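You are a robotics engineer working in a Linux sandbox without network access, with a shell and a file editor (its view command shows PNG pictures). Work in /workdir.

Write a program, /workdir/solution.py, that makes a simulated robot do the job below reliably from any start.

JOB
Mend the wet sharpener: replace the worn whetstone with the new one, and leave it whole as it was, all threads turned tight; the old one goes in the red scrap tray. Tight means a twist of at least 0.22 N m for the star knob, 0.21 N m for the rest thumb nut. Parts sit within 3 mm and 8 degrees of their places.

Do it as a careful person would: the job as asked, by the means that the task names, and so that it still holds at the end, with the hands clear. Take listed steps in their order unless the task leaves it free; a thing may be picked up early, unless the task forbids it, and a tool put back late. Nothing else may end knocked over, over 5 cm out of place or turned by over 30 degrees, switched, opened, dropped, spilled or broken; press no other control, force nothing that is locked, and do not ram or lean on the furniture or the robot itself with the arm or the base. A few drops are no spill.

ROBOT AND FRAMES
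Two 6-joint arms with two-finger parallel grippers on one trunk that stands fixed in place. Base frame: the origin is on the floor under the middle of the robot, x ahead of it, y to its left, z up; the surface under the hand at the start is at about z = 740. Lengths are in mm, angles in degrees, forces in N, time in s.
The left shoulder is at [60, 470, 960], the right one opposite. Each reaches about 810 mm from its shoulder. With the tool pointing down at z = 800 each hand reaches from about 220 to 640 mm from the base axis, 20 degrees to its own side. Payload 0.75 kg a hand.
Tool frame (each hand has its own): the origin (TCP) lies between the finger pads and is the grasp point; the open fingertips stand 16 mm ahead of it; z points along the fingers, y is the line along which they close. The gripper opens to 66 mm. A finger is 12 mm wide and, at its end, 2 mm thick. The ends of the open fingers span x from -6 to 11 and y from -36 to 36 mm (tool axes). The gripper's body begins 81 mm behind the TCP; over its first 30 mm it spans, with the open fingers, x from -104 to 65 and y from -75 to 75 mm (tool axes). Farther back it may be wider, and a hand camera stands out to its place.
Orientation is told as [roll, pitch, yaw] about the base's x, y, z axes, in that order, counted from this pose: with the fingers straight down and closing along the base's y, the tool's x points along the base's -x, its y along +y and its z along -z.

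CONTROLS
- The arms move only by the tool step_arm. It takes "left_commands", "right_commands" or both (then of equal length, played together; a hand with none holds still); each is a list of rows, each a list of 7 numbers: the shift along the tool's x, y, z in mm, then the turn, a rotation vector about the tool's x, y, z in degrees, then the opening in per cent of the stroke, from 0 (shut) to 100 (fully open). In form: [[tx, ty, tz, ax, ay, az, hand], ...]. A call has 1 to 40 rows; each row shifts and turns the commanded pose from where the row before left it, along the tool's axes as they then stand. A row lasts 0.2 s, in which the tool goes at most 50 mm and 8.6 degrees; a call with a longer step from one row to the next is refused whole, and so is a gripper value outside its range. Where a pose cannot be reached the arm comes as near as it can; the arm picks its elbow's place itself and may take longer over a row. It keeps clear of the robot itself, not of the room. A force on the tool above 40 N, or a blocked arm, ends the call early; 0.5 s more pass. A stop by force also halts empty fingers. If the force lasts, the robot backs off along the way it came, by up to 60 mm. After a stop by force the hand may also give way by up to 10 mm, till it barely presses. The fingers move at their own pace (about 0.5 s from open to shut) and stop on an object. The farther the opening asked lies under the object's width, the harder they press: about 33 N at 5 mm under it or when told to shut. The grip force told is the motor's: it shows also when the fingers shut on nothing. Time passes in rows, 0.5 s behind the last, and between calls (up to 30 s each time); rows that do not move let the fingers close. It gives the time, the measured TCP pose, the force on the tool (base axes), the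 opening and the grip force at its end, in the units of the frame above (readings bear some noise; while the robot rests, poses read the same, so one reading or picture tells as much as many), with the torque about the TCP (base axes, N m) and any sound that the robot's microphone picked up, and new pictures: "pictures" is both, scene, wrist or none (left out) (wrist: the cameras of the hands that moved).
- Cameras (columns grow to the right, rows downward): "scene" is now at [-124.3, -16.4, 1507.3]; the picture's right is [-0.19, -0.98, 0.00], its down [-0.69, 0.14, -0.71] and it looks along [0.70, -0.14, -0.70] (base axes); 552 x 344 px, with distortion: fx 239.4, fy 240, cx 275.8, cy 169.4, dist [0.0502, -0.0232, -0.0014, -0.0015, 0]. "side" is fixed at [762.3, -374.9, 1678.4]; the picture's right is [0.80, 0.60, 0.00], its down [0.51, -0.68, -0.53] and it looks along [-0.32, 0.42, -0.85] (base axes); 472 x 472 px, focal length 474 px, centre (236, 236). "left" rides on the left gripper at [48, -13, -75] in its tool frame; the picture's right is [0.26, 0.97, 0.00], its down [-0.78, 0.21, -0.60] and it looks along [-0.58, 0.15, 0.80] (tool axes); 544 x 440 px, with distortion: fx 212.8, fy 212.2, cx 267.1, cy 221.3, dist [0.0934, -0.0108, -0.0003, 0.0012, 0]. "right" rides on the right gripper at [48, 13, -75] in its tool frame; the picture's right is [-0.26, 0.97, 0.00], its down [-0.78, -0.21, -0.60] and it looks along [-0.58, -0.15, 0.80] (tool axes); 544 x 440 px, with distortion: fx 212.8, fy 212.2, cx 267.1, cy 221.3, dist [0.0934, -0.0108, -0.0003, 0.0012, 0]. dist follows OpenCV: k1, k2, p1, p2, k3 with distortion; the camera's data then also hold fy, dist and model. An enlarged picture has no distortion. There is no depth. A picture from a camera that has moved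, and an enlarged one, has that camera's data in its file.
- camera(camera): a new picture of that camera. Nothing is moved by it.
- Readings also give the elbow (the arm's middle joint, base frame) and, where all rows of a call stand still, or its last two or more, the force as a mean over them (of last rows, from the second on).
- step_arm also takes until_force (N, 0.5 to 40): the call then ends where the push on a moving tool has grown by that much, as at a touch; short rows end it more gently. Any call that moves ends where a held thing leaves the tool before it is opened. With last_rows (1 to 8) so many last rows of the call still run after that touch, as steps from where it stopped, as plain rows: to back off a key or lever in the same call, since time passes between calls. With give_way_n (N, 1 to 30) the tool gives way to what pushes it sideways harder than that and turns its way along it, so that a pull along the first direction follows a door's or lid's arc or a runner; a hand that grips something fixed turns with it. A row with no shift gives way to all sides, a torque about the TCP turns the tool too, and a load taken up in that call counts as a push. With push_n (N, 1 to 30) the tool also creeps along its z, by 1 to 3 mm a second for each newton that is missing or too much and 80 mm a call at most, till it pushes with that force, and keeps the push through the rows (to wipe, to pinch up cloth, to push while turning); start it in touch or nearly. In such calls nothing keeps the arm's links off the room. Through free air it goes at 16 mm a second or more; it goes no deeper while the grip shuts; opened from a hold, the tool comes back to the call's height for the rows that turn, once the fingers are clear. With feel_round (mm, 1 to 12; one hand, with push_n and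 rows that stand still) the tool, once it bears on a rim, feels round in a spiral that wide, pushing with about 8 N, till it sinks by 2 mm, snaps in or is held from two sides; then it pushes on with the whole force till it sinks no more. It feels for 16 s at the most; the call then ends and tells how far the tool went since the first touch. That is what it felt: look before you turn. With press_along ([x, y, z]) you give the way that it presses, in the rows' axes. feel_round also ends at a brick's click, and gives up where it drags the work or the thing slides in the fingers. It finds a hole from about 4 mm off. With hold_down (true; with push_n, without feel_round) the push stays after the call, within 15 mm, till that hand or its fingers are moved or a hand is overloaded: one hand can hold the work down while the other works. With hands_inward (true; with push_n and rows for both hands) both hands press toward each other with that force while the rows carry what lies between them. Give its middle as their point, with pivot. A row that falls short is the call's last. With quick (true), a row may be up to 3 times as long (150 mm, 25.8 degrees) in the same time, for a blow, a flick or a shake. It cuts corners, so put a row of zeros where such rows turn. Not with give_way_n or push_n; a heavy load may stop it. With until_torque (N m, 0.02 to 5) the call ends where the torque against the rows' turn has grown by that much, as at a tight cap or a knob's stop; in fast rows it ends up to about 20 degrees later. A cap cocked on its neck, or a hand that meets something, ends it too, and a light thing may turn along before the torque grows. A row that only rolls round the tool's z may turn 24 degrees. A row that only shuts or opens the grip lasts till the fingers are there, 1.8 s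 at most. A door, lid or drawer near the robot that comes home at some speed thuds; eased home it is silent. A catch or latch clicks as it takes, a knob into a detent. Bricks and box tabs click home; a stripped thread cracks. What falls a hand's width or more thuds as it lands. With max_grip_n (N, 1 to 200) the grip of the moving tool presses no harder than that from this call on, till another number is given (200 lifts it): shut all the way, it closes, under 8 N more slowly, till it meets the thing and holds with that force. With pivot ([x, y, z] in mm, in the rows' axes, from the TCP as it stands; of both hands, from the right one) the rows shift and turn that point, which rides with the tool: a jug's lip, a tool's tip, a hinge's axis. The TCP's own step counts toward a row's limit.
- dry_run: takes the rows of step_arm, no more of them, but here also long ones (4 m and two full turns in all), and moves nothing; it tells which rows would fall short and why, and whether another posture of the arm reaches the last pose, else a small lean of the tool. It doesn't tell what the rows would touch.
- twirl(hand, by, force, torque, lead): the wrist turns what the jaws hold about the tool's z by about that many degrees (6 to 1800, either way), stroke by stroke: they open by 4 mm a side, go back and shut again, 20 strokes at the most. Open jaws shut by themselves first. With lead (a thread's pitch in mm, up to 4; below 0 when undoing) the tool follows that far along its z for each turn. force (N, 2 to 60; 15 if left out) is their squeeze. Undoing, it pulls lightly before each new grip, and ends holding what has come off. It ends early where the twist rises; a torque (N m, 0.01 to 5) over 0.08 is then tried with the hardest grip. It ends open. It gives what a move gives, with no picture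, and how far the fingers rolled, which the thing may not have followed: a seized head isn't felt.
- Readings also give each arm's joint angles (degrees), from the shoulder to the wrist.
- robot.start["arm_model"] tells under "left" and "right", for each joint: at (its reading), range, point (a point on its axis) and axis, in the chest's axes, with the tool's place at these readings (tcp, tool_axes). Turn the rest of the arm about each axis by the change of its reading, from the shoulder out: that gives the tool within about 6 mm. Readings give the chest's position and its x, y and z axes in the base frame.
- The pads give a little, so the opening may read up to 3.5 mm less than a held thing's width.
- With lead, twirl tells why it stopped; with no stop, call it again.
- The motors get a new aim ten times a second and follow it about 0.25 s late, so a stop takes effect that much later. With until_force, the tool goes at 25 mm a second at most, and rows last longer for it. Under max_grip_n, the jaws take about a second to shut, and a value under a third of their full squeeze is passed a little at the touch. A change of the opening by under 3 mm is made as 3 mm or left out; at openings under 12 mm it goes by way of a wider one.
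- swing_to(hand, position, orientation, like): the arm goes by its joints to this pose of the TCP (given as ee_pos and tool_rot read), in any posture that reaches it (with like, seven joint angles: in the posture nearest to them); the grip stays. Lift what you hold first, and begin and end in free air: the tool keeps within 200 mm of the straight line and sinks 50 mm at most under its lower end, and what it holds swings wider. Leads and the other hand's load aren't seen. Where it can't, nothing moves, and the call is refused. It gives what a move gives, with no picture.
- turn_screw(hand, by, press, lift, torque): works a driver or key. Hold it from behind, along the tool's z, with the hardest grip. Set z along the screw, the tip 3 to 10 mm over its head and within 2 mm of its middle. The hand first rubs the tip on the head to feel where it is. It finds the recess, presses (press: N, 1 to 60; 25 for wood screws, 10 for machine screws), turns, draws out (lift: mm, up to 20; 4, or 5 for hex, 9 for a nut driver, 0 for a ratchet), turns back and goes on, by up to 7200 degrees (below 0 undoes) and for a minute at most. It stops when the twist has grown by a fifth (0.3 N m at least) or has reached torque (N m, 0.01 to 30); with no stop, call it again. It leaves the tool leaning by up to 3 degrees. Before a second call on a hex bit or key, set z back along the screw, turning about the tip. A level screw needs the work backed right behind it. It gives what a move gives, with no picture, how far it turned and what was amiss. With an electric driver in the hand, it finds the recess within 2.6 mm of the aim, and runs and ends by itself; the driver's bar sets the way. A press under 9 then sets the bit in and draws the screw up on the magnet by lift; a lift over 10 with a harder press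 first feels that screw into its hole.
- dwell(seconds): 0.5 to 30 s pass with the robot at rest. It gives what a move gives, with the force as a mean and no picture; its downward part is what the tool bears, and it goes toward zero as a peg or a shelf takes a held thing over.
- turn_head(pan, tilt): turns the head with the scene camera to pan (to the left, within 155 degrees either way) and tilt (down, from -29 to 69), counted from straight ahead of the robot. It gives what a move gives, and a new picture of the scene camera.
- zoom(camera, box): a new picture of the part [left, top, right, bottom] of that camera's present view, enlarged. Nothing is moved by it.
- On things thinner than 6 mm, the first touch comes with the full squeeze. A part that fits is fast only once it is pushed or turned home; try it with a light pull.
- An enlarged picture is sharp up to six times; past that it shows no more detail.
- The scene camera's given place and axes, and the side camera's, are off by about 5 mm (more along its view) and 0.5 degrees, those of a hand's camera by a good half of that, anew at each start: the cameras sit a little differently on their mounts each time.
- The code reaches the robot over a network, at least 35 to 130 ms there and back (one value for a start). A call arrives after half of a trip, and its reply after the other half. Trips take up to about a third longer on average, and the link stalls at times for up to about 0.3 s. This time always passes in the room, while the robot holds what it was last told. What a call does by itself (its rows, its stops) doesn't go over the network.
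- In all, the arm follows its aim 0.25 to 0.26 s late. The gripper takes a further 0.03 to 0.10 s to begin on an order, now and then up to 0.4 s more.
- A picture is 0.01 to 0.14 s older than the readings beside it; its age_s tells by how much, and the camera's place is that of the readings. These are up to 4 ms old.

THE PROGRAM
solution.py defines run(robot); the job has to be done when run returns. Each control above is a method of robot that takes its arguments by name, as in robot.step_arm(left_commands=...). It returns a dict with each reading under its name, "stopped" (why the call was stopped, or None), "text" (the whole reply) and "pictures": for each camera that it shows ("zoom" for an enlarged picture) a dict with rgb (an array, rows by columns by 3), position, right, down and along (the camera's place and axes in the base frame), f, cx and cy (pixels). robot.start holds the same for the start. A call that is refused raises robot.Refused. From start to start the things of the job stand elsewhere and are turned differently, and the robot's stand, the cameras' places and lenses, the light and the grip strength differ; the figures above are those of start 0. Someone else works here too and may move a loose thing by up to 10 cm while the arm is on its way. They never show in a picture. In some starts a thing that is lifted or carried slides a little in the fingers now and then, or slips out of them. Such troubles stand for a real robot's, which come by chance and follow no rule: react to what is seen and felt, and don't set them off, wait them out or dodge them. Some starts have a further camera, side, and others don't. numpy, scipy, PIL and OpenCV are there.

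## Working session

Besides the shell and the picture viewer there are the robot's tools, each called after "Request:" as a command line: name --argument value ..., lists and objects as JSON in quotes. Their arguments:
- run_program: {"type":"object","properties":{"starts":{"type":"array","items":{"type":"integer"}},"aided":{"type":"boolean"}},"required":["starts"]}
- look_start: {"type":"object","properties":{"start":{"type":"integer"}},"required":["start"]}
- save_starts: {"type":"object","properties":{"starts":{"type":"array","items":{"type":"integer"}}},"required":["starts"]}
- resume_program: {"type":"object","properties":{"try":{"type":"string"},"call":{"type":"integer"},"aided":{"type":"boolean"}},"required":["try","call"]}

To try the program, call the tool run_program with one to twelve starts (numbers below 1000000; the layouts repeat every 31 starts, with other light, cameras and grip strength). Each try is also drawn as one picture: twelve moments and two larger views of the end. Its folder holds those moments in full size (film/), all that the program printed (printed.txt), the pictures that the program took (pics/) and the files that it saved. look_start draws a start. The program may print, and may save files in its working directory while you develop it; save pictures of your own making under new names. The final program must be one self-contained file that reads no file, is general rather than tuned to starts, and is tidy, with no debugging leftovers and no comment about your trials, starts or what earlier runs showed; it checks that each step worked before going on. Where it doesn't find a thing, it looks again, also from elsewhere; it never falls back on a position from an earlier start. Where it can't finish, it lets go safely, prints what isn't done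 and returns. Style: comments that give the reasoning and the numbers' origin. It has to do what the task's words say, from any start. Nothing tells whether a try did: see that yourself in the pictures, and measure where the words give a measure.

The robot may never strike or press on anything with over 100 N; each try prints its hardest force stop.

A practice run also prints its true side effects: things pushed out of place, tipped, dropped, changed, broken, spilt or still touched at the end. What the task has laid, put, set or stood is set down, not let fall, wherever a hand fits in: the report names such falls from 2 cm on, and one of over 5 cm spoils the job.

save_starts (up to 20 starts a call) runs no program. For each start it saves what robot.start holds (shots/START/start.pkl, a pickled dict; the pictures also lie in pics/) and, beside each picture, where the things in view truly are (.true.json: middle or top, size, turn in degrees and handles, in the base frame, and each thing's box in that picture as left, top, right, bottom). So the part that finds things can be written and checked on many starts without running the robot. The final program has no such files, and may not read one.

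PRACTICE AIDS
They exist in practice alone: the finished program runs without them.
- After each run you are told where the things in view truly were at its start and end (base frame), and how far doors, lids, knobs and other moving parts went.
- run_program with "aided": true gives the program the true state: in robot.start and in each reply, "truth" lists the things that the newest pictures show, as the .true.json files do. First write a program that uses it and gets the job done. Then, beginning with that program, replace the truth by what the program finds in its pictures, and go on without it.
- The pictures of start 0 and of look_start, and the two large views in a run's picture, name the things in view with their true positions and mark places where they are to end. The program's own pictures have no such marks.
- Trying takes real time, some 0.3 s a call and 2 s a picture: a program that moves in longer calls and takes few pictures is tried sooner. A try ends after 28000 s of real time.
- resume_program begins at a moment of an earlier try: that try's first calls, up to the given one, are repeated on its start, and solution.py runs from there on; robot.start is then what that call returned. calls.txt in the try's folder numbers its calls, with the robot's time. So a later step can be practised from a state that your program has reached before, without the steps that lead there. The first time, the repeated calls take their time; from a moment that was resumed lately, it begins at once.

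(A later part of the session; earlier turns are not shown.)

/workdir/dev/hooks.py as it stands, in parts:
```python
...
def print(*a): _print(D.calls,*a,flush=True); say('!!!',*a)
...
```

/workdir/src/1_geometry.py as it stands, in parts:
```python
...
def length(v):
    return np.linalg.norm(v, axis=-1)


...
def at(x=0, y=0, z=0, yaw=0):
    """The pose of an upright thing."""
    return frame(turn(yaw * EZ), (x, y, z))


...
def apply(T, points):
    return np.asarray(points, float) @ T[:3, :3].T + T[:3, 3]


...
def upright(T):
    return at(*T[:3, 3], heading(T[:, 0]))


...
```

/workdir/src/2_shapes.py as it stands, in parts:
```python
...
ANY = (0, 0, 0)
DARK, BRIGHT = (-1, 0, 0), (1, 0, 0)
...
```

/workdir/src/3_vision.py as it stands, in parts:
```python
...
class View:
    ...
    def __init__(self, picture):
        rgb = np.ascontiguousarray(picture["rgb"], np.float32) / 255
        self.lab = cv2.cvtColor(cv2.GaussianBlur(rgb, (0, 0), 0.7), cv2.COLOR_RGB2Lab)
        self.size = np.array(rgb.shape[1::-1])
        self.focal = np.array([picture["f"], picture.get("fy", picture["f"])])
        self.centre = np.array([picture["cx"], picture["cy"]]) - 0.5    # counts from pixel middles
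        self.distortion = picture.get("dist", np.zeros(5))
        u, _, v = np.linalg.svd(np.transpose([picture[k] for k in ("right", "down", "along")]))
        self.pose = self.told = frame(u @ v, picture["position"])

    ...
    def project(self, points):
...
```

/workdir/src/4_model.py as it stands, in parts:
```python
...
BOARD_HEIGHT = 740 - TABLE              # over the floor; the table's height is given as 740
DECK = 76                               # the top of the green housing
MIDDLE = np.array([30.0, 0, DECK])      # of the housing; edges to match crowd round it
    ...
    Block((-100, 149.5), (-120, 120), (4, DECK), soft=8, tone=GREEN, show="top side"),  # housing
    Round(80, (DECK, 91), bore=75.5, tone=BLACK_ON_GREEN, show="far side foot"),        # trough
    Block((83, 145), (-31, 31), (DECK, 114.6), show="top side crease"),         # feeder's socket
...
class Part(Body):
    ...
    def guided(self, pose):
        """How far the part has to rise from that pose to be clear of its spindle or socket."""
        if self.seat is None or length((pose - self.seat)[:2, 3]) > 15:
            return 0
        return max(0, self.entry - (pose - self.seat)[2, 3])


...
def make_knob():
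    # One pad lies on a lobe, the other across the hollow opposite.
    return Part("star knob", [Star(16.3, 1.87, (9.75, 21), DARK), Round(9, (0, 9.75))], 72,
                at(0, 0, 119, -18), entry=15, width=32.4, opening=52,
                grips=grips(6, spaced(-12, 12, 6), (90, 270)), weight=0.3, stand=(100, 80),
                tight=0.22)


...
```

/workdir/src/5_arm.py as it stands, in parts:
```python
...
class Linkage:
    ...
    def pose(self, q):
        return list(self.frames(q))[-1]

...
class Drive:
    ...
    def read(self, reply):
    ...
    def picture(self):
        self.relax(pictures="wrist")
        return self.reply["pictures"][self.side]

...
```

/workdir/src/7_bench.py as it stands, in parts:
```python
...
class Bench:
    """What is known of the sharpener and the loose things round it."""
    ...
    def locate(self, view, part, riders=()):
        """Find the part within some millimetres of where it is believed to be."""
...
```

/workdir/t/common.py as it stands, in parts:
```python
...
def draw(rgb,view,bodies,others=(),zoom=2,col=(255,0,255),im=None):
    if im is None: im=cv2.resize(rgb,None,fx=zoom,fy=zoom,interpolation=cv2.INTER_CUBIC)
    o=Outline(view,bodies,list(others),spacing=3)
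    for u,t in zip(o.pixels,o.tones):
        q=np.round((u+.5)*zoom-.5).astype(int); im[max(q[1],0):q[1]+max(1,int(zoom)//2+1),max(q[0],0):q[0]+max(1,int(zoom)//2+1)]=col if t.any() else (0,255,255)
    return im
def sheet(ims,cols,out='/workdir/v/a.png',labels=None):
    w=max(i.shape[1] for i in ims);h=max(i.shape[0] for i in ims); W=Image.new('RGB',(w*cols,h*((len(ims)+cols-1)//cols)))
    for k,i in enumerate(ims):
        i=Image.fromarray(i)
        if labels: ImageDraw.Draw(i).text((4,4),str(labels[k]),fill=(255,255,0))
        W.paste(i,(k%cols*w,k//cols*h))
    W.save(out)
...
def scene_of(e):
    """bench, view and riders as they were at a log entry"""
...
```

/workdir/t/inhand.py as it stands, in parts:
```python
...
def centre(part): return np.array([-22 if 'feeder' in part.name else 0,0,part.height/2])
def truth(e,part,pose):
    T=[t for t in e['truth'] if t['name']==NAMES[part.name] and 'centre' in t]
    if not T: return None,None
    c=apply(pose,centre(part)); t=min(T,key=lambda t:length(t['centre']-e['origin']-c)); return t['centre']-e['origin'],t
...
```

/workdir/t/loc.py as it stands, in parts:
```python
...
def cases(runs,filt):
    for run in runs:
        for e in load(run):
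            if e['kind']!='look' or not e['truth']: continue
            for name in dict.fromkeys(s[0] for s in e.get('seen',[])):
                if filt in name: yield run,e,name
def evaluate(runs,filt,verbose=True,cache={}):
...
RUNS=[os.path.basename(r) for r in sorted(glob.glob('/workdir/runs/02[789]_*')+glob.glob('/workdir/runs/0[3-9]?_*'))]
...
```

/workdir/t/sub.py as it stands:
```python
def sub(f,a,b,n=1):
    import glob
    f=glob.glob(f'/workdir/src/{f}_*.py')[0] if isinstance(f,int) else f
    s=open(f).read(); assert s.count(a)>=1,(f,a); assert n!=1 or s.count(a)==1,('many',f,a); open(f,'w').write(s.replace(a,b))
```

```bash
cd /workdir && cat dev/hooks.py dev/opt.py build.sh; cat t/common.py t/loc.py t/replay.py t/sub.py
```

```text
# ================= DEBUG HOOKS
import pickle as _pk, time as _time, traceback as _tb, io as _io
np.set_printoptions(precision=2, suppress=True, linewidth=220)
RESUME=None; UNTIL=None; VERB=0
class D: calls=0; log=[]; truth=[]; origin=None; job=None; pic=None; t=0; last=None; fits=[]
_dbg=open('dbg.txt','w'); _print=print
def say(*a): _print(f'{D.calls:4d}',*[np.round(x,2) if isinstance(x,(np.ndarray,float)) else x for x in a],flush=True,file=_dbg)
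def print(*a): _print(D.calls,*a,flush=True); say('!!!',*a)
class Spy:
    def __init__(s,robot): s._r=robot; s.start=robot.start; s.Refused=robot.Refused
    def __getattr__(s,name):
        def call(**kw):
            r=getattr(s._r,name)(**kw); D.calls+=1; D.t=r.get('time_s',D.t); D.last=r
            if r.get('pictures'):
                D.truth=r.get('truth') or []; D.pic=list(r['pictures'].values())[0]
            if r['stopped']: say('STOPPED',r['stopped'])
            odd=[l for l in r['text'].split('\n') if l and 'joints allow' not in l and not l.startswith(('left_','right_','chest','head','time_s','truth','stops so far','stopped'))]
            if odd and name=='step_arm' and not r.get('pictures'): say('TEXT',' | '.join(odd)[:300])
            return r
        return call
NAMES={'drip feeder':'drip feeder','left thumb nut':'rest thumb nut','right thumb nut':'rest thumb nut','tool rest':'tool rest','star knob':'star knob','stone flange':'stone flange','worn stone':'worn whetstone','new stone':'new whetstone','scrap tray':'red scrap tray'}
def vs_truth(part,pose):
    if D.origin is None: return ''
    c=apply(pose,(-22 if 'feeder' in part.name else 0,0,part.height/2))
    T=[t for t in D.truth if t['name']==NAMES[part.name] and 'centre' in t]
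    if not T: return 'no truth'
    t=min(T,key=lambda t:length(t['centre']-D.origin-c))
    e=c-(t['centre']-D.origin)
    return f"err {e.round(1)} yaw {heading(pose[:,0]):.1f}/{t['yaw']+90} tilt {tilt(pose):.1f}/{t['tilt']}"+(' BAD' if length(e)>4 else '')
def wrap(cls,name):
    def deco(f):
        old=getattr(cls,name); setattr(cls,name,lambda *a,**k:f(old,*a,**k))
    return deco
_match=match
def match(*a,**k):
    m=_match(*a,**k); D.fits.append(m); return m
def keep(kind,view,hand=None):
    b=D.job.bench; pic=dict(D.pic); buf=_io.BytesIO()
    pic['rgb']=cv2.imencode('.png',pic['rgb'])[1]
    D.log.append(dict(call=D.calls,kind=kind,pic=pic,pose=view.pose.copy(),truth=D.truth,origin=D.origin,parts={p.name:(p.pose,p.untouched) for p in b.parts},
        **(dict(tool=hand.tool,gap=hand.drive.gap,held=hand.held and hand.held.name,inhand=hand.inhand,side=hand.drive.side,q=hand.drive.q) if hand else {})))
@wrap(Hand,'look')
def _(old,h):
    was=h.camera(h.errors); knew=h.knows_fingers; v=old(h); m=D.fits[-1]
    if not knew: say('  fingers',D.fits[-2].share,D.fits[-2].count,h.errors[6:12])
    say('  look',h.drive.side[0],float(m.share),m.count,'innov',offset(m.move,np.eye(4),apply(h.tool,h.point)),'at',apply(h.tool,h.point).round(0)); keep('look',v,h); return v
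@wrap(Hand,'see_held')
def _(old,h,v):
    was=h.inhand
    try: old(h,v)
    finally:
        m=D.fits[-1]; say('  held',h.held.name,float(m.share),m.count,offset(h.inhand,was),vs_truth(h.held,h.tool@h.inhand)); D.log[-1]['inhand2']=h.inhand
@wrap(Bench,'overview')
def _(old,b,*a):
    v=old(b,*a); keep('zoom',v); return v
_accept=Bench.accept
def _acc(part,pose,found,*a):
    was=part.pose; ok=_accept(part,pose,found,*a)
    say('  seen' if ok else '  UNSEEN',part.name,float(found.share),found.count,pose[:3,3],vs_truth(part,pose)); D.log[-1].setdefault('seen',[]).append((part.name,pose,ok)); return ok
Bench.accept=staticmethod(_acc)
@wrap(Hand,'settle')
def _(old,h,goal,tol):
    n=D.calls; first=h.miss(goal)
    try: old(h,goal,tol)
    finally:
        if D.calls>n and (VERB or tol!=1.0 or D.calls>n+3): say('  settle',D.calls-n,'tol',tol,first[:3],'->',h.miss(goal))
@wrap(Hand,'slide')
def _(old,h,line,a,b,step):
    out=[]; ok=True; zs=spaced(a,b,step); z=a
    for z0,z in zip(zs,zs[1:]):
        ok=old(h,line,z0,z,99); e=h.miss(up(line,z)); out.append(f'{z:.0f}:({e[0]:.1f},{e[1]:.1f},{e[2]:.1f})')
        if not ok: break
    say('  slide',ok,*out,'rot',h.miss(up(line,z))[3:],'F',h.drive.reply[h.drive.side+'_wrist_force']); return ok
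@wrap(Hand,'travel')
def _(old,h,goal):
    old(h,goal); say('  travel',goal[:3,3].round(0),'tilt',round(tilt(goal)),'yaw',round(heading(-goal[:,0])),'miss',h.miss(goal),'bias',h.drive.bias,'play',h.drive.extra_play)
@wrap(Hand,'take')
def _(old,h,part):
    old(h,part); say('  took',part.name,h.drive.gap,h.drive.reply[h.drive.side+'_grasp_force'],h.inhand[:3,3])
@wrap(Drive,'roll')
def _(old,d,angle,step=24,**k):
    r=old(d,angle,step,**k)
    if abs(angle)<10 or r: say('   roll',angle,'q5',d.q[5],'twist',float(d.twist),'gap',d.gap)
    return r
@wrap(Drive,'follow')
def _(old,d,path,free=True,**k):
    q0=d.q; old(d,path,free,**k); D.moves.append((D.calls,d.side,q0,path[-1],d.q,free,d.weight,d.load_point,d.bias.copy(),d.extra_play.copy(),d.arm.joints(d.command),len(path)))
D.moves=[]
def snapshot(job):
    b=job.bench
    return dict(calls=D.calls,origin=D.origin,start=D.start,hand=job.hands.index(job.hand) if job.hand else None,bench={k:getattr(b,k) for k in('robot_base','head_base')},
      scene=b.scene and {k:v for k,v in b.scene.__dict__.items() if k!='lab'},parts=[(p.pose,p.untouched) for p in b.parts],
      hands=[({k:v for k,v in h.__dict__.items() if k not in('drive','bench','arm','held')},{k:v for k,v in h.drive.__dict__.items() if k not in('robot','arm','reply')}) for h in job.hands])
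def restore(job,s):
    b=job.bench; b.__dict__.update(s['bench']); b.scene=View.__new__(View); b.scene.__dict__.update(s['scene'])
    for p,(pose,u) in zip(b.parts,s['parts']): p.pose,p.untouched=pose,u
    for h,(a,d) in zip(job.hands,s['hands']): h.__dict__.update(a); h.drive.__dict__.update(d)
    job.hand=None if s['hand'] is None else job.hands[s['hand']]; D.calls=s['calls']; D.origin=s['origin']
class Halt(Exception): pass
@wrap(Job,'steps')
def _(old,job):
    D.job=job; steps=list(old(job)); D.index={s[0]:i for i,s in enumerate(steps)}
    if RESUME: restore(job,D.saved); steps=steps[D.saved['step']:]
    return steps
@wrap(Job,'persist')
def _(old,job,words,*a):
    i=D.index.get(words)
    if i is not None:
        _pk.dump({**snapshot(job),'step':i},open(f'ck{i}.pkl','wb'))
        if UNTIL is not None and i>=UNTIL: raise Halt
    say('=====',i,words,'t',D.t,'wall',round(_time.time()-D.t0),'cpu',round(_time.process_time())); return old(job,words,*a)
_run=run
def run(robot):
    D.t0=_time.time(); spy=Spy(robot)
    if RESUME: D.saved=_pk.load(open('/workdir/runs/'+RESUME,'rb')); spy.start=D.saved['start']
    D.start={k:v for k,v in spy.start.items() if k!='truth'}; D.start['pictures']={k:{**p,'rgb':p['rgb'][:8,:8]} for k,p in spy.start['pictures'].items()}
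    for t in ([] if RESUME else robot.start.get('truth') or []):
        if t['name']=='wet sharpener': D.origin=np.array([t['centre'][0]-25,t['centre'][1],752.])
    try: (globals().get('EXPERIMENT') or _run)(spy)
    except Halt: pass
    except Exception: print(_tb.format_exc())
    print('END t',D.t,'wall',round(_time.time()-D.t0),'cpu',round(_time.process_time())); _pk.dump(D.log,open('log.pkl','wb')); _pk.dump(D.moves,open('moves.pkl','wb'))
UNTIL=None; VERB=0
#!/bin/bash
# ./build.sh [dev files] : final program, plus optional debug hooks
cat src/[1-8]_*.py "$@" > solution.py
import sys,pickle,json,time,glob,os
sys.dont_write_bytecode=True
exec(''.join(open(f).read() for f in sorted(glob.glob('/workdir/src/[1-8]_*.py'))))
from PIL import Image,ImageDraw
np.set_printoptions(precision=2,suppress=True,linewidth=200)
def draw(rgb,view,bodies,others=(),zoom=2,col=(255,0,255),im=None):
    if im is None: im=cv2.resize(rgb,None,fx=zoom,fy=zoom,interpolation=cv2.INTER_CUBIC)
    o=Outline(view,bodies,list(others),spacing=3)
    for u,t in zip(o.pixels,o.tones):
        q=np.round((u+.5)*zoom-.5).astype(int); im[max(q[1],0):q[1]+max(1,int(zoom)//2+1),max(q[0],0):q[0]+max(1,int(zoom)//2+1)]=col if t.any() else (0,255,255)
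    return im
def sheet(ims,cols,out='/workdir/v/a.png',labels=None):
    w=max(i.shape[1] for i in ims);h=max(i.shape[0] for i in ims); W=Image.new('RGB',(w*cols,h*((len(ims)+cols-1)//cols)))
    for k,i in enumerate(ims):
        i=Image.fromarray(i)
        if labels: ImageDraw.Draw(i).text((4,4),str(labels[k]),fill=(255,255,0))
        W.paste(i,(k%cols*w,k//cols*h))
    W.save(out)
def start(n):
    s=pickle.load(open(f'/workdir/shots/{n}/start.pkl','rb')); T=json.load(open(f'/workdir/shots/{n}/pics/000_side.true.json'))['things']
    c=[t for t in T if t['name']=='stone flange'][0]['centre']; return s,np.array([c[0],c[1],752.])
class Fake:
    Refused=KeyError
    def __init__(s,start): s.start=start
def load(run):
    L=pickle.load(open(f'/workdir/runs/{run}/log.pkl','rb'))
    for e in L: e['pic']['rgb']=cv2.imdecode(e['pic']['rgb'],1)
    return L
def scene_of(e):
    """bench, view and riders as they were at a log entry"""
    b=Bench(None)
    for p in b.parts: p.pose,p.untouched=e['parts'][p.name]
    v=View(e['pic']); v.pose=e['pose']; P={p.name:p for p in b.parts}; riders=[]
    if 'tool' in e:
        riders=[fingers(e['gap']).moved(e['tool'])]
        if e['held']: riders.append(Body(P[e['held']].shapes,e['tool']@e.get('inhand2',e['inhand'])))
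    return b,v,P,riders
def job_at(run,step):
    s=pickle.load(open(f'/workdir/runs/{run}/ck{step}.pkl','rb')); job=Job(Fake(s['start'])); b=job.bench
    b.__dict__.update(s['bench']); b.scene=View.__new__(View); b.scene.__dict__.update(s['scene'])
    for p,(pose,u) in zip(b.parts,s['parts']): p.pose,p.untouched=pose,u
    for h,(a,d) in zip(job.hands,s['hands']): h.__dict__.update(a); h.drive.__dict__.update(d)
    job.hand=None if s['hand'] is None else job.hands[s['hand']]; return job
# offline locate / see_held against truth on logged looks.  loc.py [name filter] runs...
exec(open('/workdir/t/inhand.py').read().split("if __name__")[0])
from collections import defaultdict
def cases(runs,filt):
    for run in runs:
        for e in load(run):
            if e['kind']!='look' or not e['truth']: continue
            for name in dict.fromkeys(s[0] for s in e.get('seen',[])):
                if filt in name: yield run,e,name
def evaluate(runs,filt,verbose=True,cache={}):
    key=(tuple(runs),filt)
    if key not in cache: cache[key]=list(cases(runs,filt))
    R=defaultdict(list); rng=np.random.default_rng(1)
    for run,e,name in cache[key]:
        b,v,Q,riders=scene_of(e); p=Q[name]
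        if e['held']: continue
        c,t=truth(e,p,p.pose)
        if c is None or t['tilt']>3: continue
        d=c-apply(p.pose,centre(p))
        if length(d)>12: continue
        p.pose=upright(at(*(d+rng.normal(0,1,3)))@p.pose)
        if p.period==72: p.pose=at(*p.pose[:3,3],t['yaw']+90-90+rng.normal(0,5))
        kind=name.replace('left ','').replace('right ','')+(' seat' if p.guided(p.pose) else ' stand')
        got=[]; old=Bench.accept
        def acc(part,pose,found,*a): got.append(found); return old(part,pose,found,*a)
        b.accept=acc; ok=b.locate(v,p,riders); err=apply(p.pose,centre(p))-c
        R[kind].append((*(err@e['tool'][:3,:3]),ok,got[-1].share,tilt(p.pose)))
        if verbose and (not ok or length(err)>2.3): print('   ',run,e['call'],name,ok,[(round(g.share,2),int(g.count)) for g in got],err.round(1))
    for k,r in sorted(R.items()):
        r=np.array(r,float); g=r[r[:,3]>0]
        print(f"{k:20s} n {len(r):3d} fail {len(r)-len(g)} mean {g[:,:3].mean(0)} sd {g[:,:3].std(0)} max {np.abs(g[:,:3]).max(0).round(1)} share min {r[:,4].min():.2f} med {np.median(r[:,4]):.2f} tilt {g[:,5].max():.1f}")
RUNS=[os.path.basename(r) for r in sorted(glob.glob('/workdir/runs/02[789]_*')+glob.glob('/workdir/runs/0[3-9]?_*'))]
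if __name__=='__main__': evaluate(sys.argv[2:] or RUNS,sys.argv[1])
# replay the calibration over logged looks; report errors of free fits of the big parts on stands
exec(open('/workdir/t/loc.py').read().split("if __name__")[0])
BIAS={'tool rest':0.75}
def replay(run,L=None,verbose=False):
    job=job_at(run,3); b=job.bench; Q={p.name:p for p in b.parts}; out=[]
    for e in L or load(run):
        if e['kind']!='look': continue
        h=job.hands[e['side']=='right']; d=h.drive; d.q,d.gap=e['q'],e['gap']; d.picture=lambda e=e:e['pic']
        for p in b.parts: p.pose,p.untouched=e['parts'][p.name]
        h.held,h.inhand=Q.get(e['held']),e['inhand']
        v=h.look()
        for name in dict.fromkeys([s[0] for s in e.get('seen',[])]+([e['held']] if e['held'] else [])):
            p=Q[name]; held=name==e['held']
            if name=='scrap tray' or (e['held'] and not held): continue
            pose=h.tool@h.inhand if held else p.pose
            c,t=truth(e,p,pose)
            if c is None or t['tilt']>3: continue
            dd=c-apply(pose,centre(p))
            if length(dd)>10: continue
            big=p.radius>25
            pose=at(*dd)@pose
            f,m=fit(v,Body(p.shapes,pose),h.riders()[:1]+([] if held else b.cover(p,[])),[np.eye(4)],variances(3,3,3 if big else 0.3,1,1,3 if p.period else .1))
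            if m.share<0.6: continue
            err=apply(f,centre(p))-c-(0,0,BIAS.get(name,0))
            out.append((pose[2,3]<70,big,held,*err))
            if verbose and length(err)>2.2: print('  ',run,e['call'],name,held,err.round(1))
    return out
def report(runs,verbose=False,cache={}):
    o=np.array(sum((replay(r,cache.setdefault(r,None) or cache.__setitem__(r,load(r)) or cache[r],verbose) for r in runs),[]),float)
    for low in (1,0):
        for big in (1,0):
            r=o[(o[:,0]==low)&(o[:,1]==big)][:,3:]
            print('  stand' if low else '  seat ','big  ' if big else 'small',len(r),'mean',r.mean(0),'sd',r.std(0),'max',np.abs(r).max(0).round(1))
if __name__=='__main__':
    runs=[r for r in RUNS if r[:3]=='029'][:6]
    src=open('/workdir/src/6_hand.py').read()
    for least in (0,60,100):
        exec(src.replace('if found.share > 0.55:',f'if found.share > 0.55 and found.count > {least}:')); print('least',least); report(runs,least==60)
def sub(f,a,b,n=1):
    import glob
    f=glob.glob(f'/workdir/src/{f}_*.py')[0] if isinstance(f,int) else f
    s=open(f).read(); assert s.count(a)>=1,(f,a); assert n!=1 or s.count(a)==1,('many',f,a); open(f,'w').write(s.replace(a,b))
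```

```bash
cd /workdir && cat t/inhand.py t/show.py; sed -i 's/loc.py.).read().split("if __name__")\[0\]/loc.py'"'"').read().split("\\nif __name__")[0]/' t/replay.py && head -3 t/replay.py && nproc && time python t/replay.py
```

```text
# true place of held parts in the (believed) tool frame against the pose believed at the grip
exec(open('/workdir/t/common.py').read())
NAMES={'drip feeder':'drip feeder','left thumb nut':'rest thumb nut','right thumb nut':'rest thumb nut','tool rest':'tool rest','star knob':'star knob','stone flange':'stone flange','worn stone':'worn whetstone','new stone':'new whetstone','scrap tray':'red scrap tray'}
P={p.name:p for p in Bench(None).parts}
def centre(part): return np.array([-22 if 'feeder' in part.name else 0,0,part.height/2])
def truth(e,part,pose):
    T=[t for t in e['truth'] if t['name']==NAMES[part.name] and 'centre' in t]
    if not T: return None,None
    c=apply(pose,centre(part)); t=min(T,key=lambda t:length(t['centre']-e['origin']-c)); return t['centre']-e['origin'],t
if __name__=='__main__':
  for run in sys.argv[1:]:
    first=None; out=[]
    for e in load(run):
        if not e.get('held'): first=None; continue
        p=P[e['held']]
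        new=first is None
        if new: first=e['inhand']
        c,t=truth(e,p,e['tool']@e['inhand'])
        if c is None: continue
        true=apply(inverse(e['tool']),c); d=true-apply(first,centre(p)); f=apply(e.get('inhand2',e['inhand']),centre(p))-true
        if new: out.append(f"{e['call']} {p.name[:12]:12s} true-grip {d.round(1)} tilt {t['tilt']} fit-true {f.round(1)}")
    print(run); print('  '+'\n  '.join(out))
# show.py RUN call... [--plain] [--zoom Z] [--crop x0,y0,x1,y1]
exec(open('/workdir/t/common.py').read())
import argparse
ap=argparse.ArgumentParser(); ap.add_argument('items',nargs='+'); ap.add_argument('--plain',action='store_true'); ap.add_argument('--zoom',type=float,default=1.5); ap.add_argument('--crop'); ap.add_argument('--cols',type=int,default=2)
a=ap.parse_args(); ims=[];labels=[]
for it in a.items:
    if 'start' in it: L={e['call']:e for e in load(it)}; run_=it; continue
    e=L[int(it)]; b,v,P,riders=scene_of(e); rgb=e['pic']['rgb']; z=a.zoom
    im=cv2.resize(rgb,None,fx=z,fy=z,interpolation=cv2.INTER_CUBIC)
    if not a.plain:
        for name,pose,ok in e.get('seen',[]): P[name].pose=pose
        held=P.get(e.get('held'))
        im=draw(rgb,v,[SHARPENER,SPINDLE]+b.lying(held)+riders[1:],riders[:1],zoom=z,im=im)
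    if a.crop: x0,y0,x1,y1=[int(z*int(c)) for c in a.crop.split(',')]; im=im[y0:y1,x0:x1]
    ims.append(np.ascontiguousarray(im)); labels.append(f'{run_} {it}')
sheet(ims,a.cols,labels=labels)
# replay the calibration over logged looks; report errors of free fits of the big parts on stands
exec(open('/workdir/t/loc.py').read().split("\nif __name__")[0])
BIAS={'tool rest':0.75}
2
least 0
  stand big   88 mean [-0.12  0.03 -0.18] sd [0.59 0.67 0.77] max [1.4 2.  2.2]
  stand small 29 mean [ 0.16 -0.    0.01] sd [0.79 0.96 0.04] max [1.5 3.6 0.1]
  seat  big   91 mean [ 0.07 -0.05 -0.38] sd [0.47 0.45 0.71] max [1.3 1.9 2. ]
  seat  small 130 mean [ 0.1  -0.26  0.  ] sd [0.4  0.42 0.03] max [1.1 2.  0.1]
least 60
   029_start1 415 new stone True [ 1.3 -2.  -0.4]
   029_start3 255 tool rest False [-0.7 -0.5  2.7]
   029_start4 372 stone flange False [-1.   1.4 -2. ]
   029_start4 447 new stone True [-1.3 -0.7  2. ]
   029_start9 55 drip feeder False [ 1.6 -1.4 -0.9]
  stand big   88 mean [-0.26 -0.09 -0.05] sd [0.64 0.64 0.75] max [1.7 2.  2.7]
  stand small 29 mean [ 0.1  -0.43  0.01] sd [0.57 0.66 0.03] max [1.5 1.6 0.1]
  seat  big   91 mean [ 0.08 -0.05 -0.4 ] sd [0.46 0.45 0.68] max [1.3 1.9 2. ]
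  seat  small 130 mean [ 0.1  -0.27  0.  ] sd [0.4  0.42 0.03] max [1.1 1.9 0.1]
least 100
  stand big   88 mean [-0.33 -0.14 -0.05] sd [0.72 0.67 0.74] max [2.1 2.2 2.7]
  stand small 29 mean [ 0.05 -0.44  0.01] sd [0.63 0.63 0.03] max [1.5 1.6 0.1]
  seat  big   91 mean [ 0.08 -0.05 -0.41] sd [0.46 0.45 0.68] max [1.3 1.9 2. ]
  seat  small 130 mean [ 0.1  -0.27  0.  ] sd [0.4  0.42 0.03] max [1.1 1.9 0.1]
real	0m57.564s
user	1m0.594s
sys	0m2.615s
```

```bash
cd /workdir && time python t/loc.py ''
```

```text
    029_start4 137 left thumb nut True [(np.float64(0.88), 44)] [-3.7  4.  -0. ]
    029_start4 372 stone flange True [(np.float64(0.88), 106)] [-0.6  2.2 -1.1]
    029_start8 464 star knob False [(np.float64(0.37), 18)] [0.9 0.7 0.9]
    029_start8 466 star knob True [(np.float64(0.74), 23)] [-0.4 -1.7  1.5]
    029_start8 468 star knob False [(np.float64(0.35), 17)] [ 0.7  1.4 -1.4]
    029_start8 476 star knob False [(np.float64(0.35), 17)] [-1.  -0.9  0.2]
    029_start8 482 star knob False [(np.float64(0.41), 19)] [ 0.5 -1.5  0.9]
    029_start8 486 star knob False [(np.float64(0.43), 20)] [ 0.9 -0.6 -0.5]
    029_start8 500 star knob True [(np.float64(0.5), 25)] [-4.9 -5.3  6.4]
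    029_start8 512 star knob False [(np.float64(0.49), 23)] [-0.8  0.4  0.1]
    029_start8 527 star knob False [(np.float64(0.46), 22)] [0.1 0.8 0.1]
    029_start8 531 star knob False [(np.float64(0.35), 17)] [ 0.4 -0.2 -1. ]
    029_start8 535 star knob False [(np.float64(0.35), 17)] [ 0.3  1.8 -0.7]
    029_start8 539 star knob False [(np.float64(0.31), 15)] [-1.8  0.6 -0.8]
    029_start8 545 star knob False [(np.float64(0.4), 19)] [0.6 0.3 2. ]
    029_start8 553 star knob False [(np.float64(0.35), 17)] [ 1.2  2.5 -1.8]
    029_start8 557 star knob True [(np.float64(0.5), 24)] [-2.3 -2.3  1.8]
    029_start9 55 drip feeder True [(np.float64(1.0), 107)] [-2.5 -0.6 -0.3]
drip feeder seat     n  24 fail 0 mean [-0.06 -0.04  0.07] sd [0.4  0.15 0.42] max [0.9 0.5 0.8] share min 0.88 med 0.98 tilt 0.0
drip feeder stand    n  12 fail 0 mean [ 0.32 -0.13  0.22] sd [0.85 0.46 0.54] max [2.4 0.9 1.6] share min 0.92 med 0.98 tilt 0.0
new stone seat       n   6 fail 0 mean [ 0.57 -0.17 -0.18] sd [0.33 0.21 0.34] max [1.2 0.5 0.7] share min 0.86 med 0.94 tilt 0.0
new stone stand      n  17 fail 0 mean [ 0.13 -0.07  0.16] sd [0.56 0.61 0.55] max [1.1 1.7 1.5] share min 0.77 med 0.85 tilt 0.0
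star knob seat       n  49 fail 0 mean [ 0.09 -0.05 -0.02] sd [0.29 0.28 0.46] max [0.8 0.8 1.6] share min 0.65 med 0.86 tilt 0.0
star knob stand      n  67 fail 12 mean [ 0.89 -0.31 -1.62] sd [0.78 0.4  0.89] max [5.7 0.8 7.7] share min 0.31 med 0.69 tilt 0.0
stone flange seat    n  24 fail 0 mean [-0.52  0.04  0.37] sd [0.27 0.23 0.46] max [1.5 0.8 1.5] share min 0.72 med 0.94 tilt 0.0
stone flange stand   n  21 fail 0 mean [-0.61  0.45  0.43] sd [0.64 0.37 0.28] max [2.  1.1 1.1] share min 0.71 med 0.90 tilt 0.0
thumb nut seat       n  87 fail 0 mean [ 0.1  -0.05 -0.47] sd [0.14 0.37 0.57] max [0.4 0.8 2. ] share min 0.62 med 0.83 tilt 0.0
thumb nut stand      n  27 fail 0 mean [ 0.   -0.03 -0.19] sd [1.22 0.77 0.14] max [5.2 1.6 0.5] share min 0.56 med 0.84 tilt 0.0
tool rest seat       n  22 fail 0 mean [-0.04 -0.03 -0.55] sd [0.13 0.07 0.74] max [0.3 0.1 2.1] share min 0.78 med 0.92 tilt 0.0
tool rest stand      n  14 fail 0 mean [-0.36  0.32 -0.88] sd [0.5  0.31 0.45] max [1.6 0.9 1.8] share min 0.88 med 0.95 tilt 0.0
worn stone seat      n  20 fail 0 mean [ 0.02 -0.06 -0.24] sd [0.04 0.05 0.08] max [0.1 0.1 0.4] share min 0.91 med 0.96 tilt 0.0
worn stone stand     n  18 fail 0 mean [ 0.31 -0.06 -0.3 ] sd [0.34 0.38 0.53] max [0.9 0.8 1.7] share min 0.93 med 0.95 tilt 0.0
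real	0m48.608s
user	1m21.228s
sys	0m0.674s
```

```bash
cd /workdir && python - <<'E'
exec(open('/workdir/t/loc.py').read().split("\nif __name__")[0])
ims=[];labels=[]
seen=set()
for run,e,name in cases([r for r in RUNS if r[:3]=='029'],'knob'):
    b,v,Q,riders=scene_of(e); p=Q[name]
    if e['held'] or p.guided(p.pose): continue
    c,t=truth(e,p,p.pose)
    if c is None: continue
    k=(run,round(e['tool'][2,3]/15))
    if k in seen: continue
    seen.add(k)
    u=v.project(c).astype(int); x0,y0=np.clip(u-55,0,(434,330))
    im=e['pic']['rgb'][y0:y0+110,x0:x0+110]
    ims.append(cv2.resize(im,None,fx=2.4,fy=2.4,interpolation=cv2.INTER_CUBIC)); labels.append(f"{run[4:]} {e['call']} z{c[2]:.1f}")
sheet(ims[:20],5,labels=labels)
E
```

```text
(no output)
```

View /workdir/v/a.png

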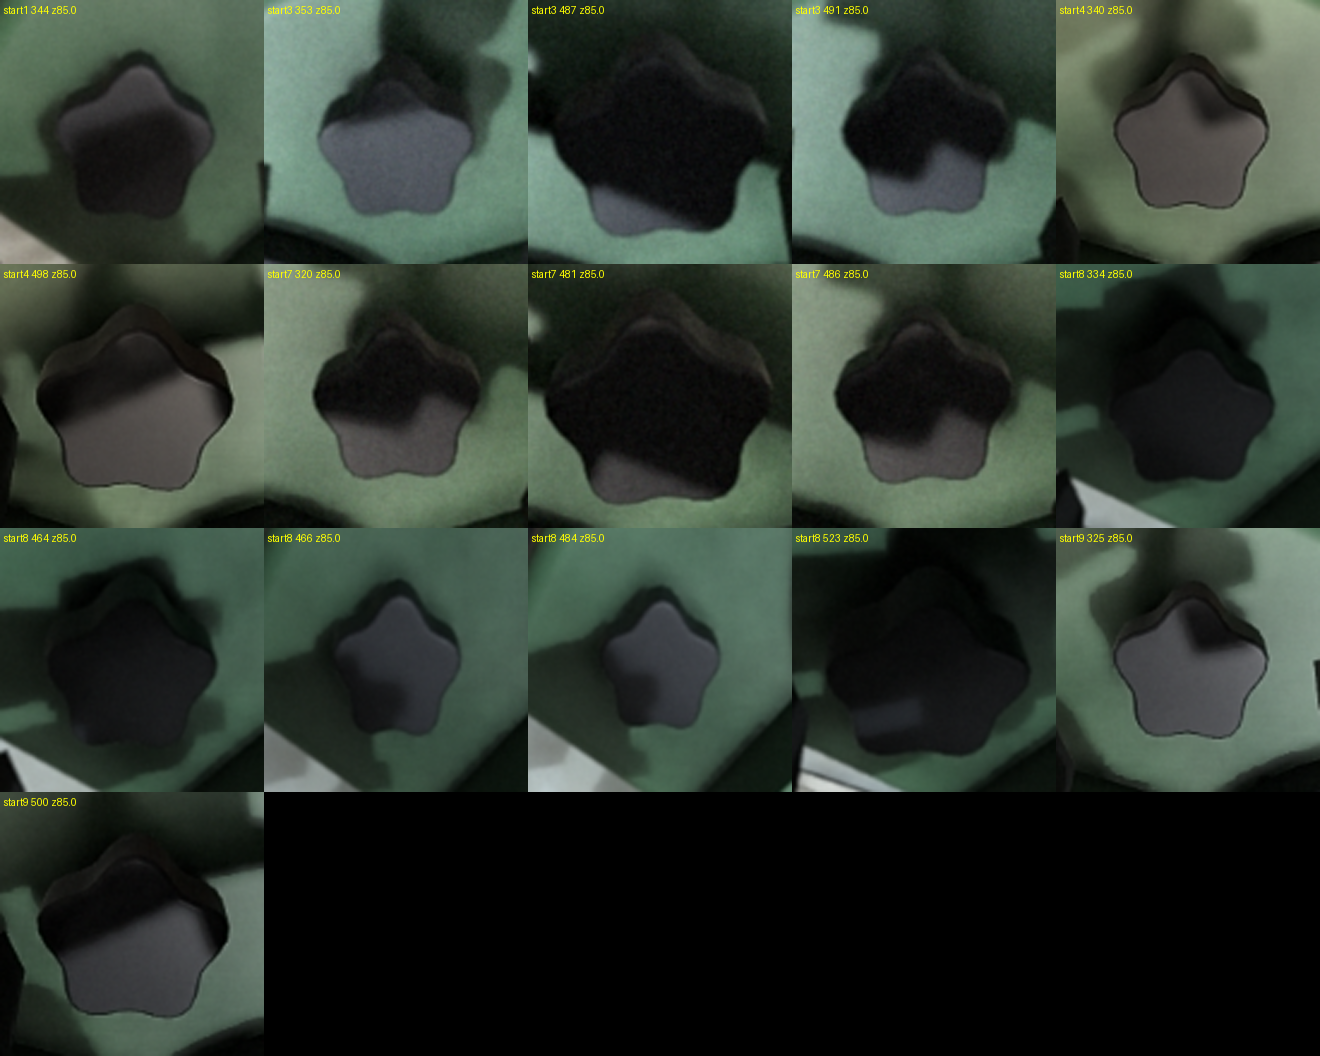

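```bash
cd /workdir && cat > t/a.py <<'E'
exec(open('/workdir/t/loc.py').read().split("\nif __name__")[0])
src3=open('/workdir/src/3_vision.py').read(); src4=open('/workdir/src/4_model.py').read()
for gamma in (1,0.7,0.5):
  for tone in ('DARK','BLACK_ON_GREEN','(-0.5,1.2,-0.3)','ANY'):
    exec(src3.replace('np.float32) / 255',f'np.float32) / 255; rgb=rgb**{gamma}'))
    exec(src4.replace('(9.75, 21), DARK)',f'(9.75, 21), {tone})').replace('DECK = 76','DECK = 74.5'))
    print(gamma,tone); evaluate(RUNS,'knob',False)
E
time python t/a.py
```

```text
1 DARK
star knob seat       n  49 fail 0 mean [ 0.09 -0.04 -0.01] sd [0.29 0.28 0.48] max [0.8 0.8 1.5] share min 0.65 med 0.86 tilt 0.0
star knob stand      n  67 fail 9 mean [ 0.33 -0.36 -0.08] sd [0.35 0.35 0.14] max [0.9 0.9 0.3] share min 0.30 med 0.69 tilt 0.0
1 BLACK_ON_GREEN
star knob seat       n  49 fail 0 mean [ 0.08 -0.05  0.02] sd [0.29 0.28 0.46] max [0.9 0.8 1.5] share min 0.63 med 0.83 tilt 0.0
star knob stand      n  67 fail 4 mean [ 0.4  -0.4  -0.09] sd [0.41 0.36 0.17] max [2.3 1.  0.9] share min 0.31 med 0.70 tilt 0.0
1 (-0.5,1.2,-0.3)
star knob seat       n  49 fail 1 mean [ 0.08 -0.04  0.04] sd [0.29 0.28 0.46] max [0.8 0.8 1. ] share min 0.43 med 0.80 tilt 0.0
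star knob stand      n  67 fail 0 mean [ 0.42 -0.46 -0.07] sd [0.33 0.39 0.14] max [1.  1.1 0.4] share min 0.62 med 0.73 tilt 0.0
1 ANY
star knob seat       n  49 fail 0 mean [ 0.07 -0.04  0.11] sd [0.29 0.28 0.36] max [0.8 0.8 1. ] share min 0.78 med 0.91 tilt 0.0
star knob stand      n  67 fail 1 mean [ 0.44 -0.39 -0.13] sd [0.3  0.35 0.1 ] max [1.  0.9 0.4] share min 0.33 med 0.83 tilt 0.0
0.7 DARK
star knob seat       n  49 fail 0 mean [ 0.07 -0.04  0.02] sd [0.3  0.28 0.5 ] max [0.8 0.8 1.6] share min 0.65 med 0.89 tilt 0.0
star knob stand      n  67 fail 8 mean [ 0.39 -0.35 -0.08] sd [0.55 0.37 0.24] max [2.7 0.9 1.1] share min 0.33 med 0.69 tilt 0.0
0.7 BLACK_ON_GREEN
star knob seat       n  49 fail 0 mean [ 0.07 -0.04  0.03] sd [0.3  0.28 0.49] max [0.9 0.8 1.5] share min 0.65 med 0.87 tilt 0.0
star knob stand      n  67 fail 4 mean [ 0.49 -0.39 -0.16] sd [0.68 0.39 0.65] max [3.7 0.9 4.9] share min 0.35 med 0.72 tilt 0.0
0.7 (-0.5,1.2,-0.3)
star knob seat       n  49 fail 0 mean [ 0.06 -0.05  0.07] sd [0.29 0.28 0.45] max [0.8 0.8 1.2] share min 0.60 med 0.82 tilt 0.0
star knob stand      n  67 fail 1 mean [ 0.52 -0.43 -0.08] sd [0.6  0.41 0.27] max [3.2 1.  1.2] share min 0.43 med 0.78 tilt 0.0
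0.7 ANY
star knob seat       n  49 fail 0 mean [ 0.06 -0.04  0.13] sd [0.3  0.28 0.36] max [0.8 0.8 0.9] share min 0.80 med 0.95 tilt 0.0
star knob stand      n  67 fail 0 mean [ 0.5  -0.4  -0.12] sd [0.31 0.36 0.12] max [1.  1.  0.3] share min 0.83 med 0.94 tilt 0.0
0.5 DARK
star knob seat       n  49 fail 0 mean [ 0.06 -0.04  0.04] sd [0.3  0.28 0.51] max [0.8 0.8 1.6] share min 0.65 med 0.90 tilt 0.0
star knob stand      n  67 fail 8 mean [ 0.53 -0.32 -0.17] sd [0.87 0.38 0.57] max [3.6 0.9 3.9] share min 0.36 med 0.69 tilt 0.0
0.5 BLACK_ON_GREEN
star knob seat       n  49 fail 0 mean [ 0.06 -0.05  0.03] sd [0.3  0.28 0.5 ] max [0.8 0.8 1.5] share min 0.65 med 0.88 tilt 0.0
star knob stand      n  67 fail 5 mean [ 0.43 -0.4  -0.06] sd [0.54 0.39 0.25] max [2.8 1.  1.1] share min 0.40 med 0.72 tilt 0.0
0.5 (-0.5,1.2,-0.3)
star knob seat       n  49 fail 0 mean [ 0.05 -0.05  0.06] sd [0.3  0.28 0.46] max [0.8 0.8 1.1] share min 0.65 med 0.86 tilt 0.0
star knob stand      n  67 fail 0 mean [ 0.49 -0.46 -0.03] sd [0.43 0.41 0.22] max [2.5 1.  1. ] share min 0.54 med 0.79 tilt 0.0
0.5 ANY
star knob seat       n  49 fail 0 mean [ 0.05 -0.04  0.15] sd [0.3  0.28 0.36] max [0.8 0.8 0.9] share min 0.80 med 0.95 tilt 0.0
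star knob stand      n  67 fail 0 mean [ 0.52 -0.41 -0.12] sd [0.32 0.37 0.13] max [1.1 1.  0.4] share min 0.83 med 0.95 tilt 0.0
real	4m1.429s
user	6m43.006s
sys	0m1.340s
```

```bash
cd /workdir && cat > t/false.py <<'E'
# share of fits at true places against wrong places
exec(open('/workdir/t/loc.py').read().split("\nif __name__")[0])
def false(runs,cache={}):
    if not cache: cache[0]=list(cases(runs,''))[::2]
    R=defaultdict(list); rng=np.random.default_rng(1)
    for run,e,name in cache[0]:
        b,v,Q,riders=scene_of(e); p=Q[name]
        if e['held']: continue
        c,t=truth(e,p,p.pose)
        if c is None or t['tilt']>3: continue
        d=c-apply(p.pose,centre(p))
        if length(d)>12: continue
        a=rng.uniform(0,6.28); r=rng.uniform(18,45)
        seat=p.guided(p.pose)
        if seat: continue
        p.pose=upright(at(*d)@at(r*np.cos(a),r*np.sin(a))@p.pose)
        got=[]; old=Bench.accept
        def acc(part,pose,found,*a): got.append((found,pose)); return old(part,pose,found,*a)
        b.accept=acc; ok=b.locate(v,p,riders)
        if length(apply(got[-1][1],centre(p))-c)<4: continue
        R[name.replace('left ','').replace('right ','')].append((ok,got[-1][0].share))
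    for k,r in sorted(R.items()):
        r=np.array(r,float); print(f'   FALSE {k:16s} n {len(r)} accepted {int(r[:,0].sum())} shares',np.sort(r[:,1])[::-1][:8].round(2))
if __name__=='__main__':
  src3=open('/workdir/src/3_vision.py').read(); src4=open('/workdir/src/4_model.py').read()
  for gamma in map(float,sys.argv[1:]):
    exec(src3.replace('np.float32) / 255',f'np.float32) / 255; rgb=rgb**{gamma}'))
    exec(src4.replace('(9.75, 21), DARK)',f'(9.75, 21), ANY)').replace('DECK = 76','DECK = 74.5'))
    print(gamma); false(RUNS); evaluate(RUNS,'',False)
E
(OMP_NUM_THREADS=1 python t/false.py 1 > /tmp/a1.txt &  OMP_NUM_THREADS=1 python t/false.py 0.7 > /tmp/a2.txt; wait); cat /tmp/a1.txt /tmp/a2.txt
```

```text
1.0
   FALSE drip feeder      n 8 accepted 0 shares [0.24 0.2  0.19 0.18 0.17 0.15 0.13 0.12]
   FALSE new stone        n 8 accepted 0 shares [0.25 0.13 0.13 0.07 0.07 0.05 0.05 0.04]
   FALSE star knob        n 36 accepted 0 shares [0.47 0.41 0.41 0.4  0.39 0.39 0.38 0.37]
   FALSE stone flange     n 10 accepted 0 shares [0.26 0.25 0.24 0.23 0.18 0.18 0.18 0.17]
   FALSE thumb nut        n 12 accepted 0 shares [0.45 0.26 0.16 0.16 0.12 0.1  0.03 0.  ]
   FALSE tool rest        n 5 accepted 1 shares [0.85 0.48 0.47 0.31 0.07]
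   FALSE worn stone       n 10 accepted 0 shares [0.28 0.21 0.17 0.17 0.17 0.15 0.13 0.13]
drip feeder seat     n  24 fail 0 mean [-0.06 -0.04  0.07] sd [0.4  0.15 0.42] max [0.9 0.5 0.8] share min 0.88 med 0.98 tilt 0.0
drip feeder stand    n  12 fail 0 mean [ 0.32 -0.13  0.22] sd [0.85 0.46 0.54] max [2.4 0.9 1.6] share min 0.92 med 0.98 tilt 0.0
new stone seat       n   6 fail 0 mean [ 0.57 -0.17 -0.18] sd [0.33 0.21 0.34] max [1.2 0.5 0.7] share min 0.86 med 0.94 tilt 0.0
new stone stand      n  17 fail 0 mean [ 0.13 -0.07  0.16] sd [0.56 0.61 0.55] max [1.1 1.7 1.5] share min 0.77 med 0.85 tilt 0.0
star knob seat       n  49 fail 0 mean [ 0.08 -0.05  0.1 ] sd [0.3  0.28 0.35] max [0.8 0.8 0.8] share min 0.78 med 0.91 tilt 0.0
star knob stand      n  67 fail 1 mean [ 0.44 -0.39 -0.12] sd [0.29 0.35 0.1 ] max [1.  1.  0.3] share min 0.41 med 0.82 tilt 0.0
stone flange seat    n  24 fail 0 mean [-0.52  0.04  0.37] sd [0.27 0.23 0.46] max [1.5 0.8 1.5] share min 0.72 med 0.94 tilt 0.0
stone flange stand   n  21 fail 0 mean [-0.61  0.45  0.43] sd [0.64 0.37 0.28] max [2.  1.1 1.1] share min 0.71 med 0.90 tilt 0.0
thumb nut seat       n  87 fail 0 mean [ 0.1  -0.05 -0.47] sd [0.14 0.37 0.57] max [0.4 0.8 2. ] share min 0.62 med 0.83 tilt 0.0
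thumb nut stand      n  27 fail 0 mean [ 0.   -0.03 -0.19] sd [1.22 0.77 0.14] max [5.2 1.6 0.5] share min 0.56 med 0.84 tilt 0.0
tool rest seat       n  22 fail 0 mean [-0.04 -0.03 -0.55] sd [0.13 0.07 0.74] max [0.3 0.1 2.1] share min 0.78 med 0.92 tilt 0.0
tool rest stand      n  14 fail 0 mean [-0.36  0.32 -0.88] sd [0.5  0.31 0.45] max [1.6 0.9 1.8] share min 0.88 med 0.95 tilt 0.0
worn stone seat      n  20 fail 0 mean [ 0.02 -0.06 -0.24] sd [0.04 0.05 0.08] max [0.1 0.1 0.4] share min 0.91 med 0.96 tilt 0.0
worn stone stand     n  18 fail 0 mean [ 0.31 -0.06 -0.3 ] sd [0.34 0.38 0.53] max [0.9 0.8 1.7] share min 0.93 med 0.95 tilt 0.0
0.7
   FALSE drip feeder      n 8 accepted 0 shares [0.24 0.2  0.2  0.18 0.16 0.14 0.12 0.03]
   FALSE new stone        n 8 accepted 0 shares [0.24 0.12 0.11 0.07 0.07 0.05 0.04 0.03]
   FALSE star knob        n 36 accepted 0 shares [0.45 0.44 0.43 0.41 0.4  0.39 0.39 0.38]
   FALSE stone flange     n 10 accepted 0 shares [0.3  0.26 0.21 0.18 0.17 0.16 0.15 0.15]
   FALSE thumb nut        n 12 accepted 0 shares [0.53 0.26 0.19 0.16 0.08 0.06 0.04 0.  ]
   FALSE tool rest        n 5 accepted 1 shares [0.83 0.5  0.48 0.33 0.07]
   FALSE worn stone       n 10 accepted 0 shares [0.28 0.2  0.16 0.16 0.15 0.15 0.15 0.12]
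drip feeder seat     n  24 fail 0 mean [-0.02 -0.04 -0.02] sd [0.4  0.15 0.44] max [0.9 0.5 0.9] share min 0.88 med 0.98 tilt 0.0
drip feeder stand    n  12 fail 0 mean [ 0.32 -0.12  0.2 ] sd [0.85 0.47 0.56] max [2.4 0.9 1.6] share min 0.91 med 0.98 tilt 0.0
new stone seat       n   6 fail 0 mean [ 0.6  -0.11 -0.37] sd [0.36 0.21 0.34] max [1.2 0.5 0.9] share min 0.83 med 0.90 tilt 0.0
new stone stand      n  17 fail 0 mean [ 0.05 -0.08  0.07] sd [0.54 0.59 0.52] max [1.1 1.6 1.4] share min 0.79 med 0.89 tilt 0.0
star knob seat       n  49 fail 0 mean [ 0.06 -0.05  0.14] sd [0.3  0.28 0.35] max [0.8 0.8 0.8] share min 0.80 med 0.95 tilt 0.0
star knob stand      n  67 fail 0 mean [ 0.5  -0.4  -0.12] sd [0.31 0.36 0.12] max [1.1 1.  0.3] share min 0.80 med 0.94 tilt 0.0
stone flange seat    n  24 fail 0 mean [-0.51  0.05  0.35] sd [0.27 0.23 0.47] max [1.5 0.8 1.6] share min 0.71 med 0.94 tilt 0.0
stone flange stand   n  21 fail 0 mean [-0.64  0.45  0.5 ] sd [0.62 0.38 0.24] max [2.  1.2 1.1] share min 0.70 med 0.89 tilt 0.0
thumb nut seat       n  87 fail 0 mean [ 0.22 -0.04 -0.63] sd [0.14 0.33 0.56] max [0.5 0.8 1.9] share min 0.69 med 0.85 tilt 0.0
thumb nut stand      n  27 fail 0 mean [ 0.71  0.15 -1.35] sd [1.51 0.71 1.83] max [5.5 1.6 5.9] share min 0.54 med 0.83 tilt 0.0
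tool rest seat       n  22 fail 0 mean [-0.04 -0.03 -0.6 ] sd [0.13 0.07 0.73] max [0.3 0.1 2.2] share min 0.75 med 0.91 tilt 0.0
tool rest stand      n  14 fail 0 mean [-0.36  0.34 -0.97] sd [0.5  0.31 0.47] max [1.6 0.9 1.9] share min 0.87 med 0.94 tilt 0.0
worn stone seat      n  20 fail 0 mean [ 0.03 -0.08 -0.28] sd [0.04 0.05 0.07] max [0.1 0.2 0.4] share min 0.95 med 0.96 tilt 0.0
worn stone stand     n  18 fail 0 mean [ 0.31 -0.07 -0.32] sd [0.34 0.38 0.54] max [0.9 0.8 1.7] share min 0.92 med 0.96 tilt 0.0
```

```bash
cd /workdir && python - <<'E'
exec(open('/workdir/t/sub.py').read())
sub(3,"""        rgb = np.ascontiguousarray(picture["rgb"], np.float32) / 255
""","""        # The power lifts the shadows, in which the hand's own work mostly lies.
        rgb = (np.ascontiguousarray(picture["rgb"], np.float32) / 255) ** 0.7
""")
sub(4,"(9.75, 21), DARK)","(9.75, 21), ANY)")
sub(6,"if found.share > 0.55:","if found.share > 0.55 and found.count > 60:")
E
python - <<'E'
exec(open('/workdir/t/loc.py').read().split("\nif __name__")[0])
ims=[];labels=[]
for run,e,name in cases([r for r in RUNS if r[:3]=='029'],'nut'):
    b,v,Q,riders=scene_of(e); p=Q[name]
    if e['held'] or p.guided(p.pose): continue
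    c,t=truth(e,p,p.pose)
    if c is None: continue
    p.pose=at(*(c-(0,0,8)))
    ok=b.locate(v,p,riders)
    u=v.project(c).astype(int); x0,y0=np.clip(u-40,0,(464,360))
    im=draw(e['pic']['rgb'],v,[p],riders,zoom=3)[3*y0:3*y0+240,3*x0:3*x0+240]
    ims.append(np.ascontiguousarray(im)); labels.append(f"{run[4:]} {e['call']} {(p.pose[:3,3]+(0,0,8)-c).round(1)}")
sheet(ims[:20],5,labels=labels)
E
```

```text
(no output)
```

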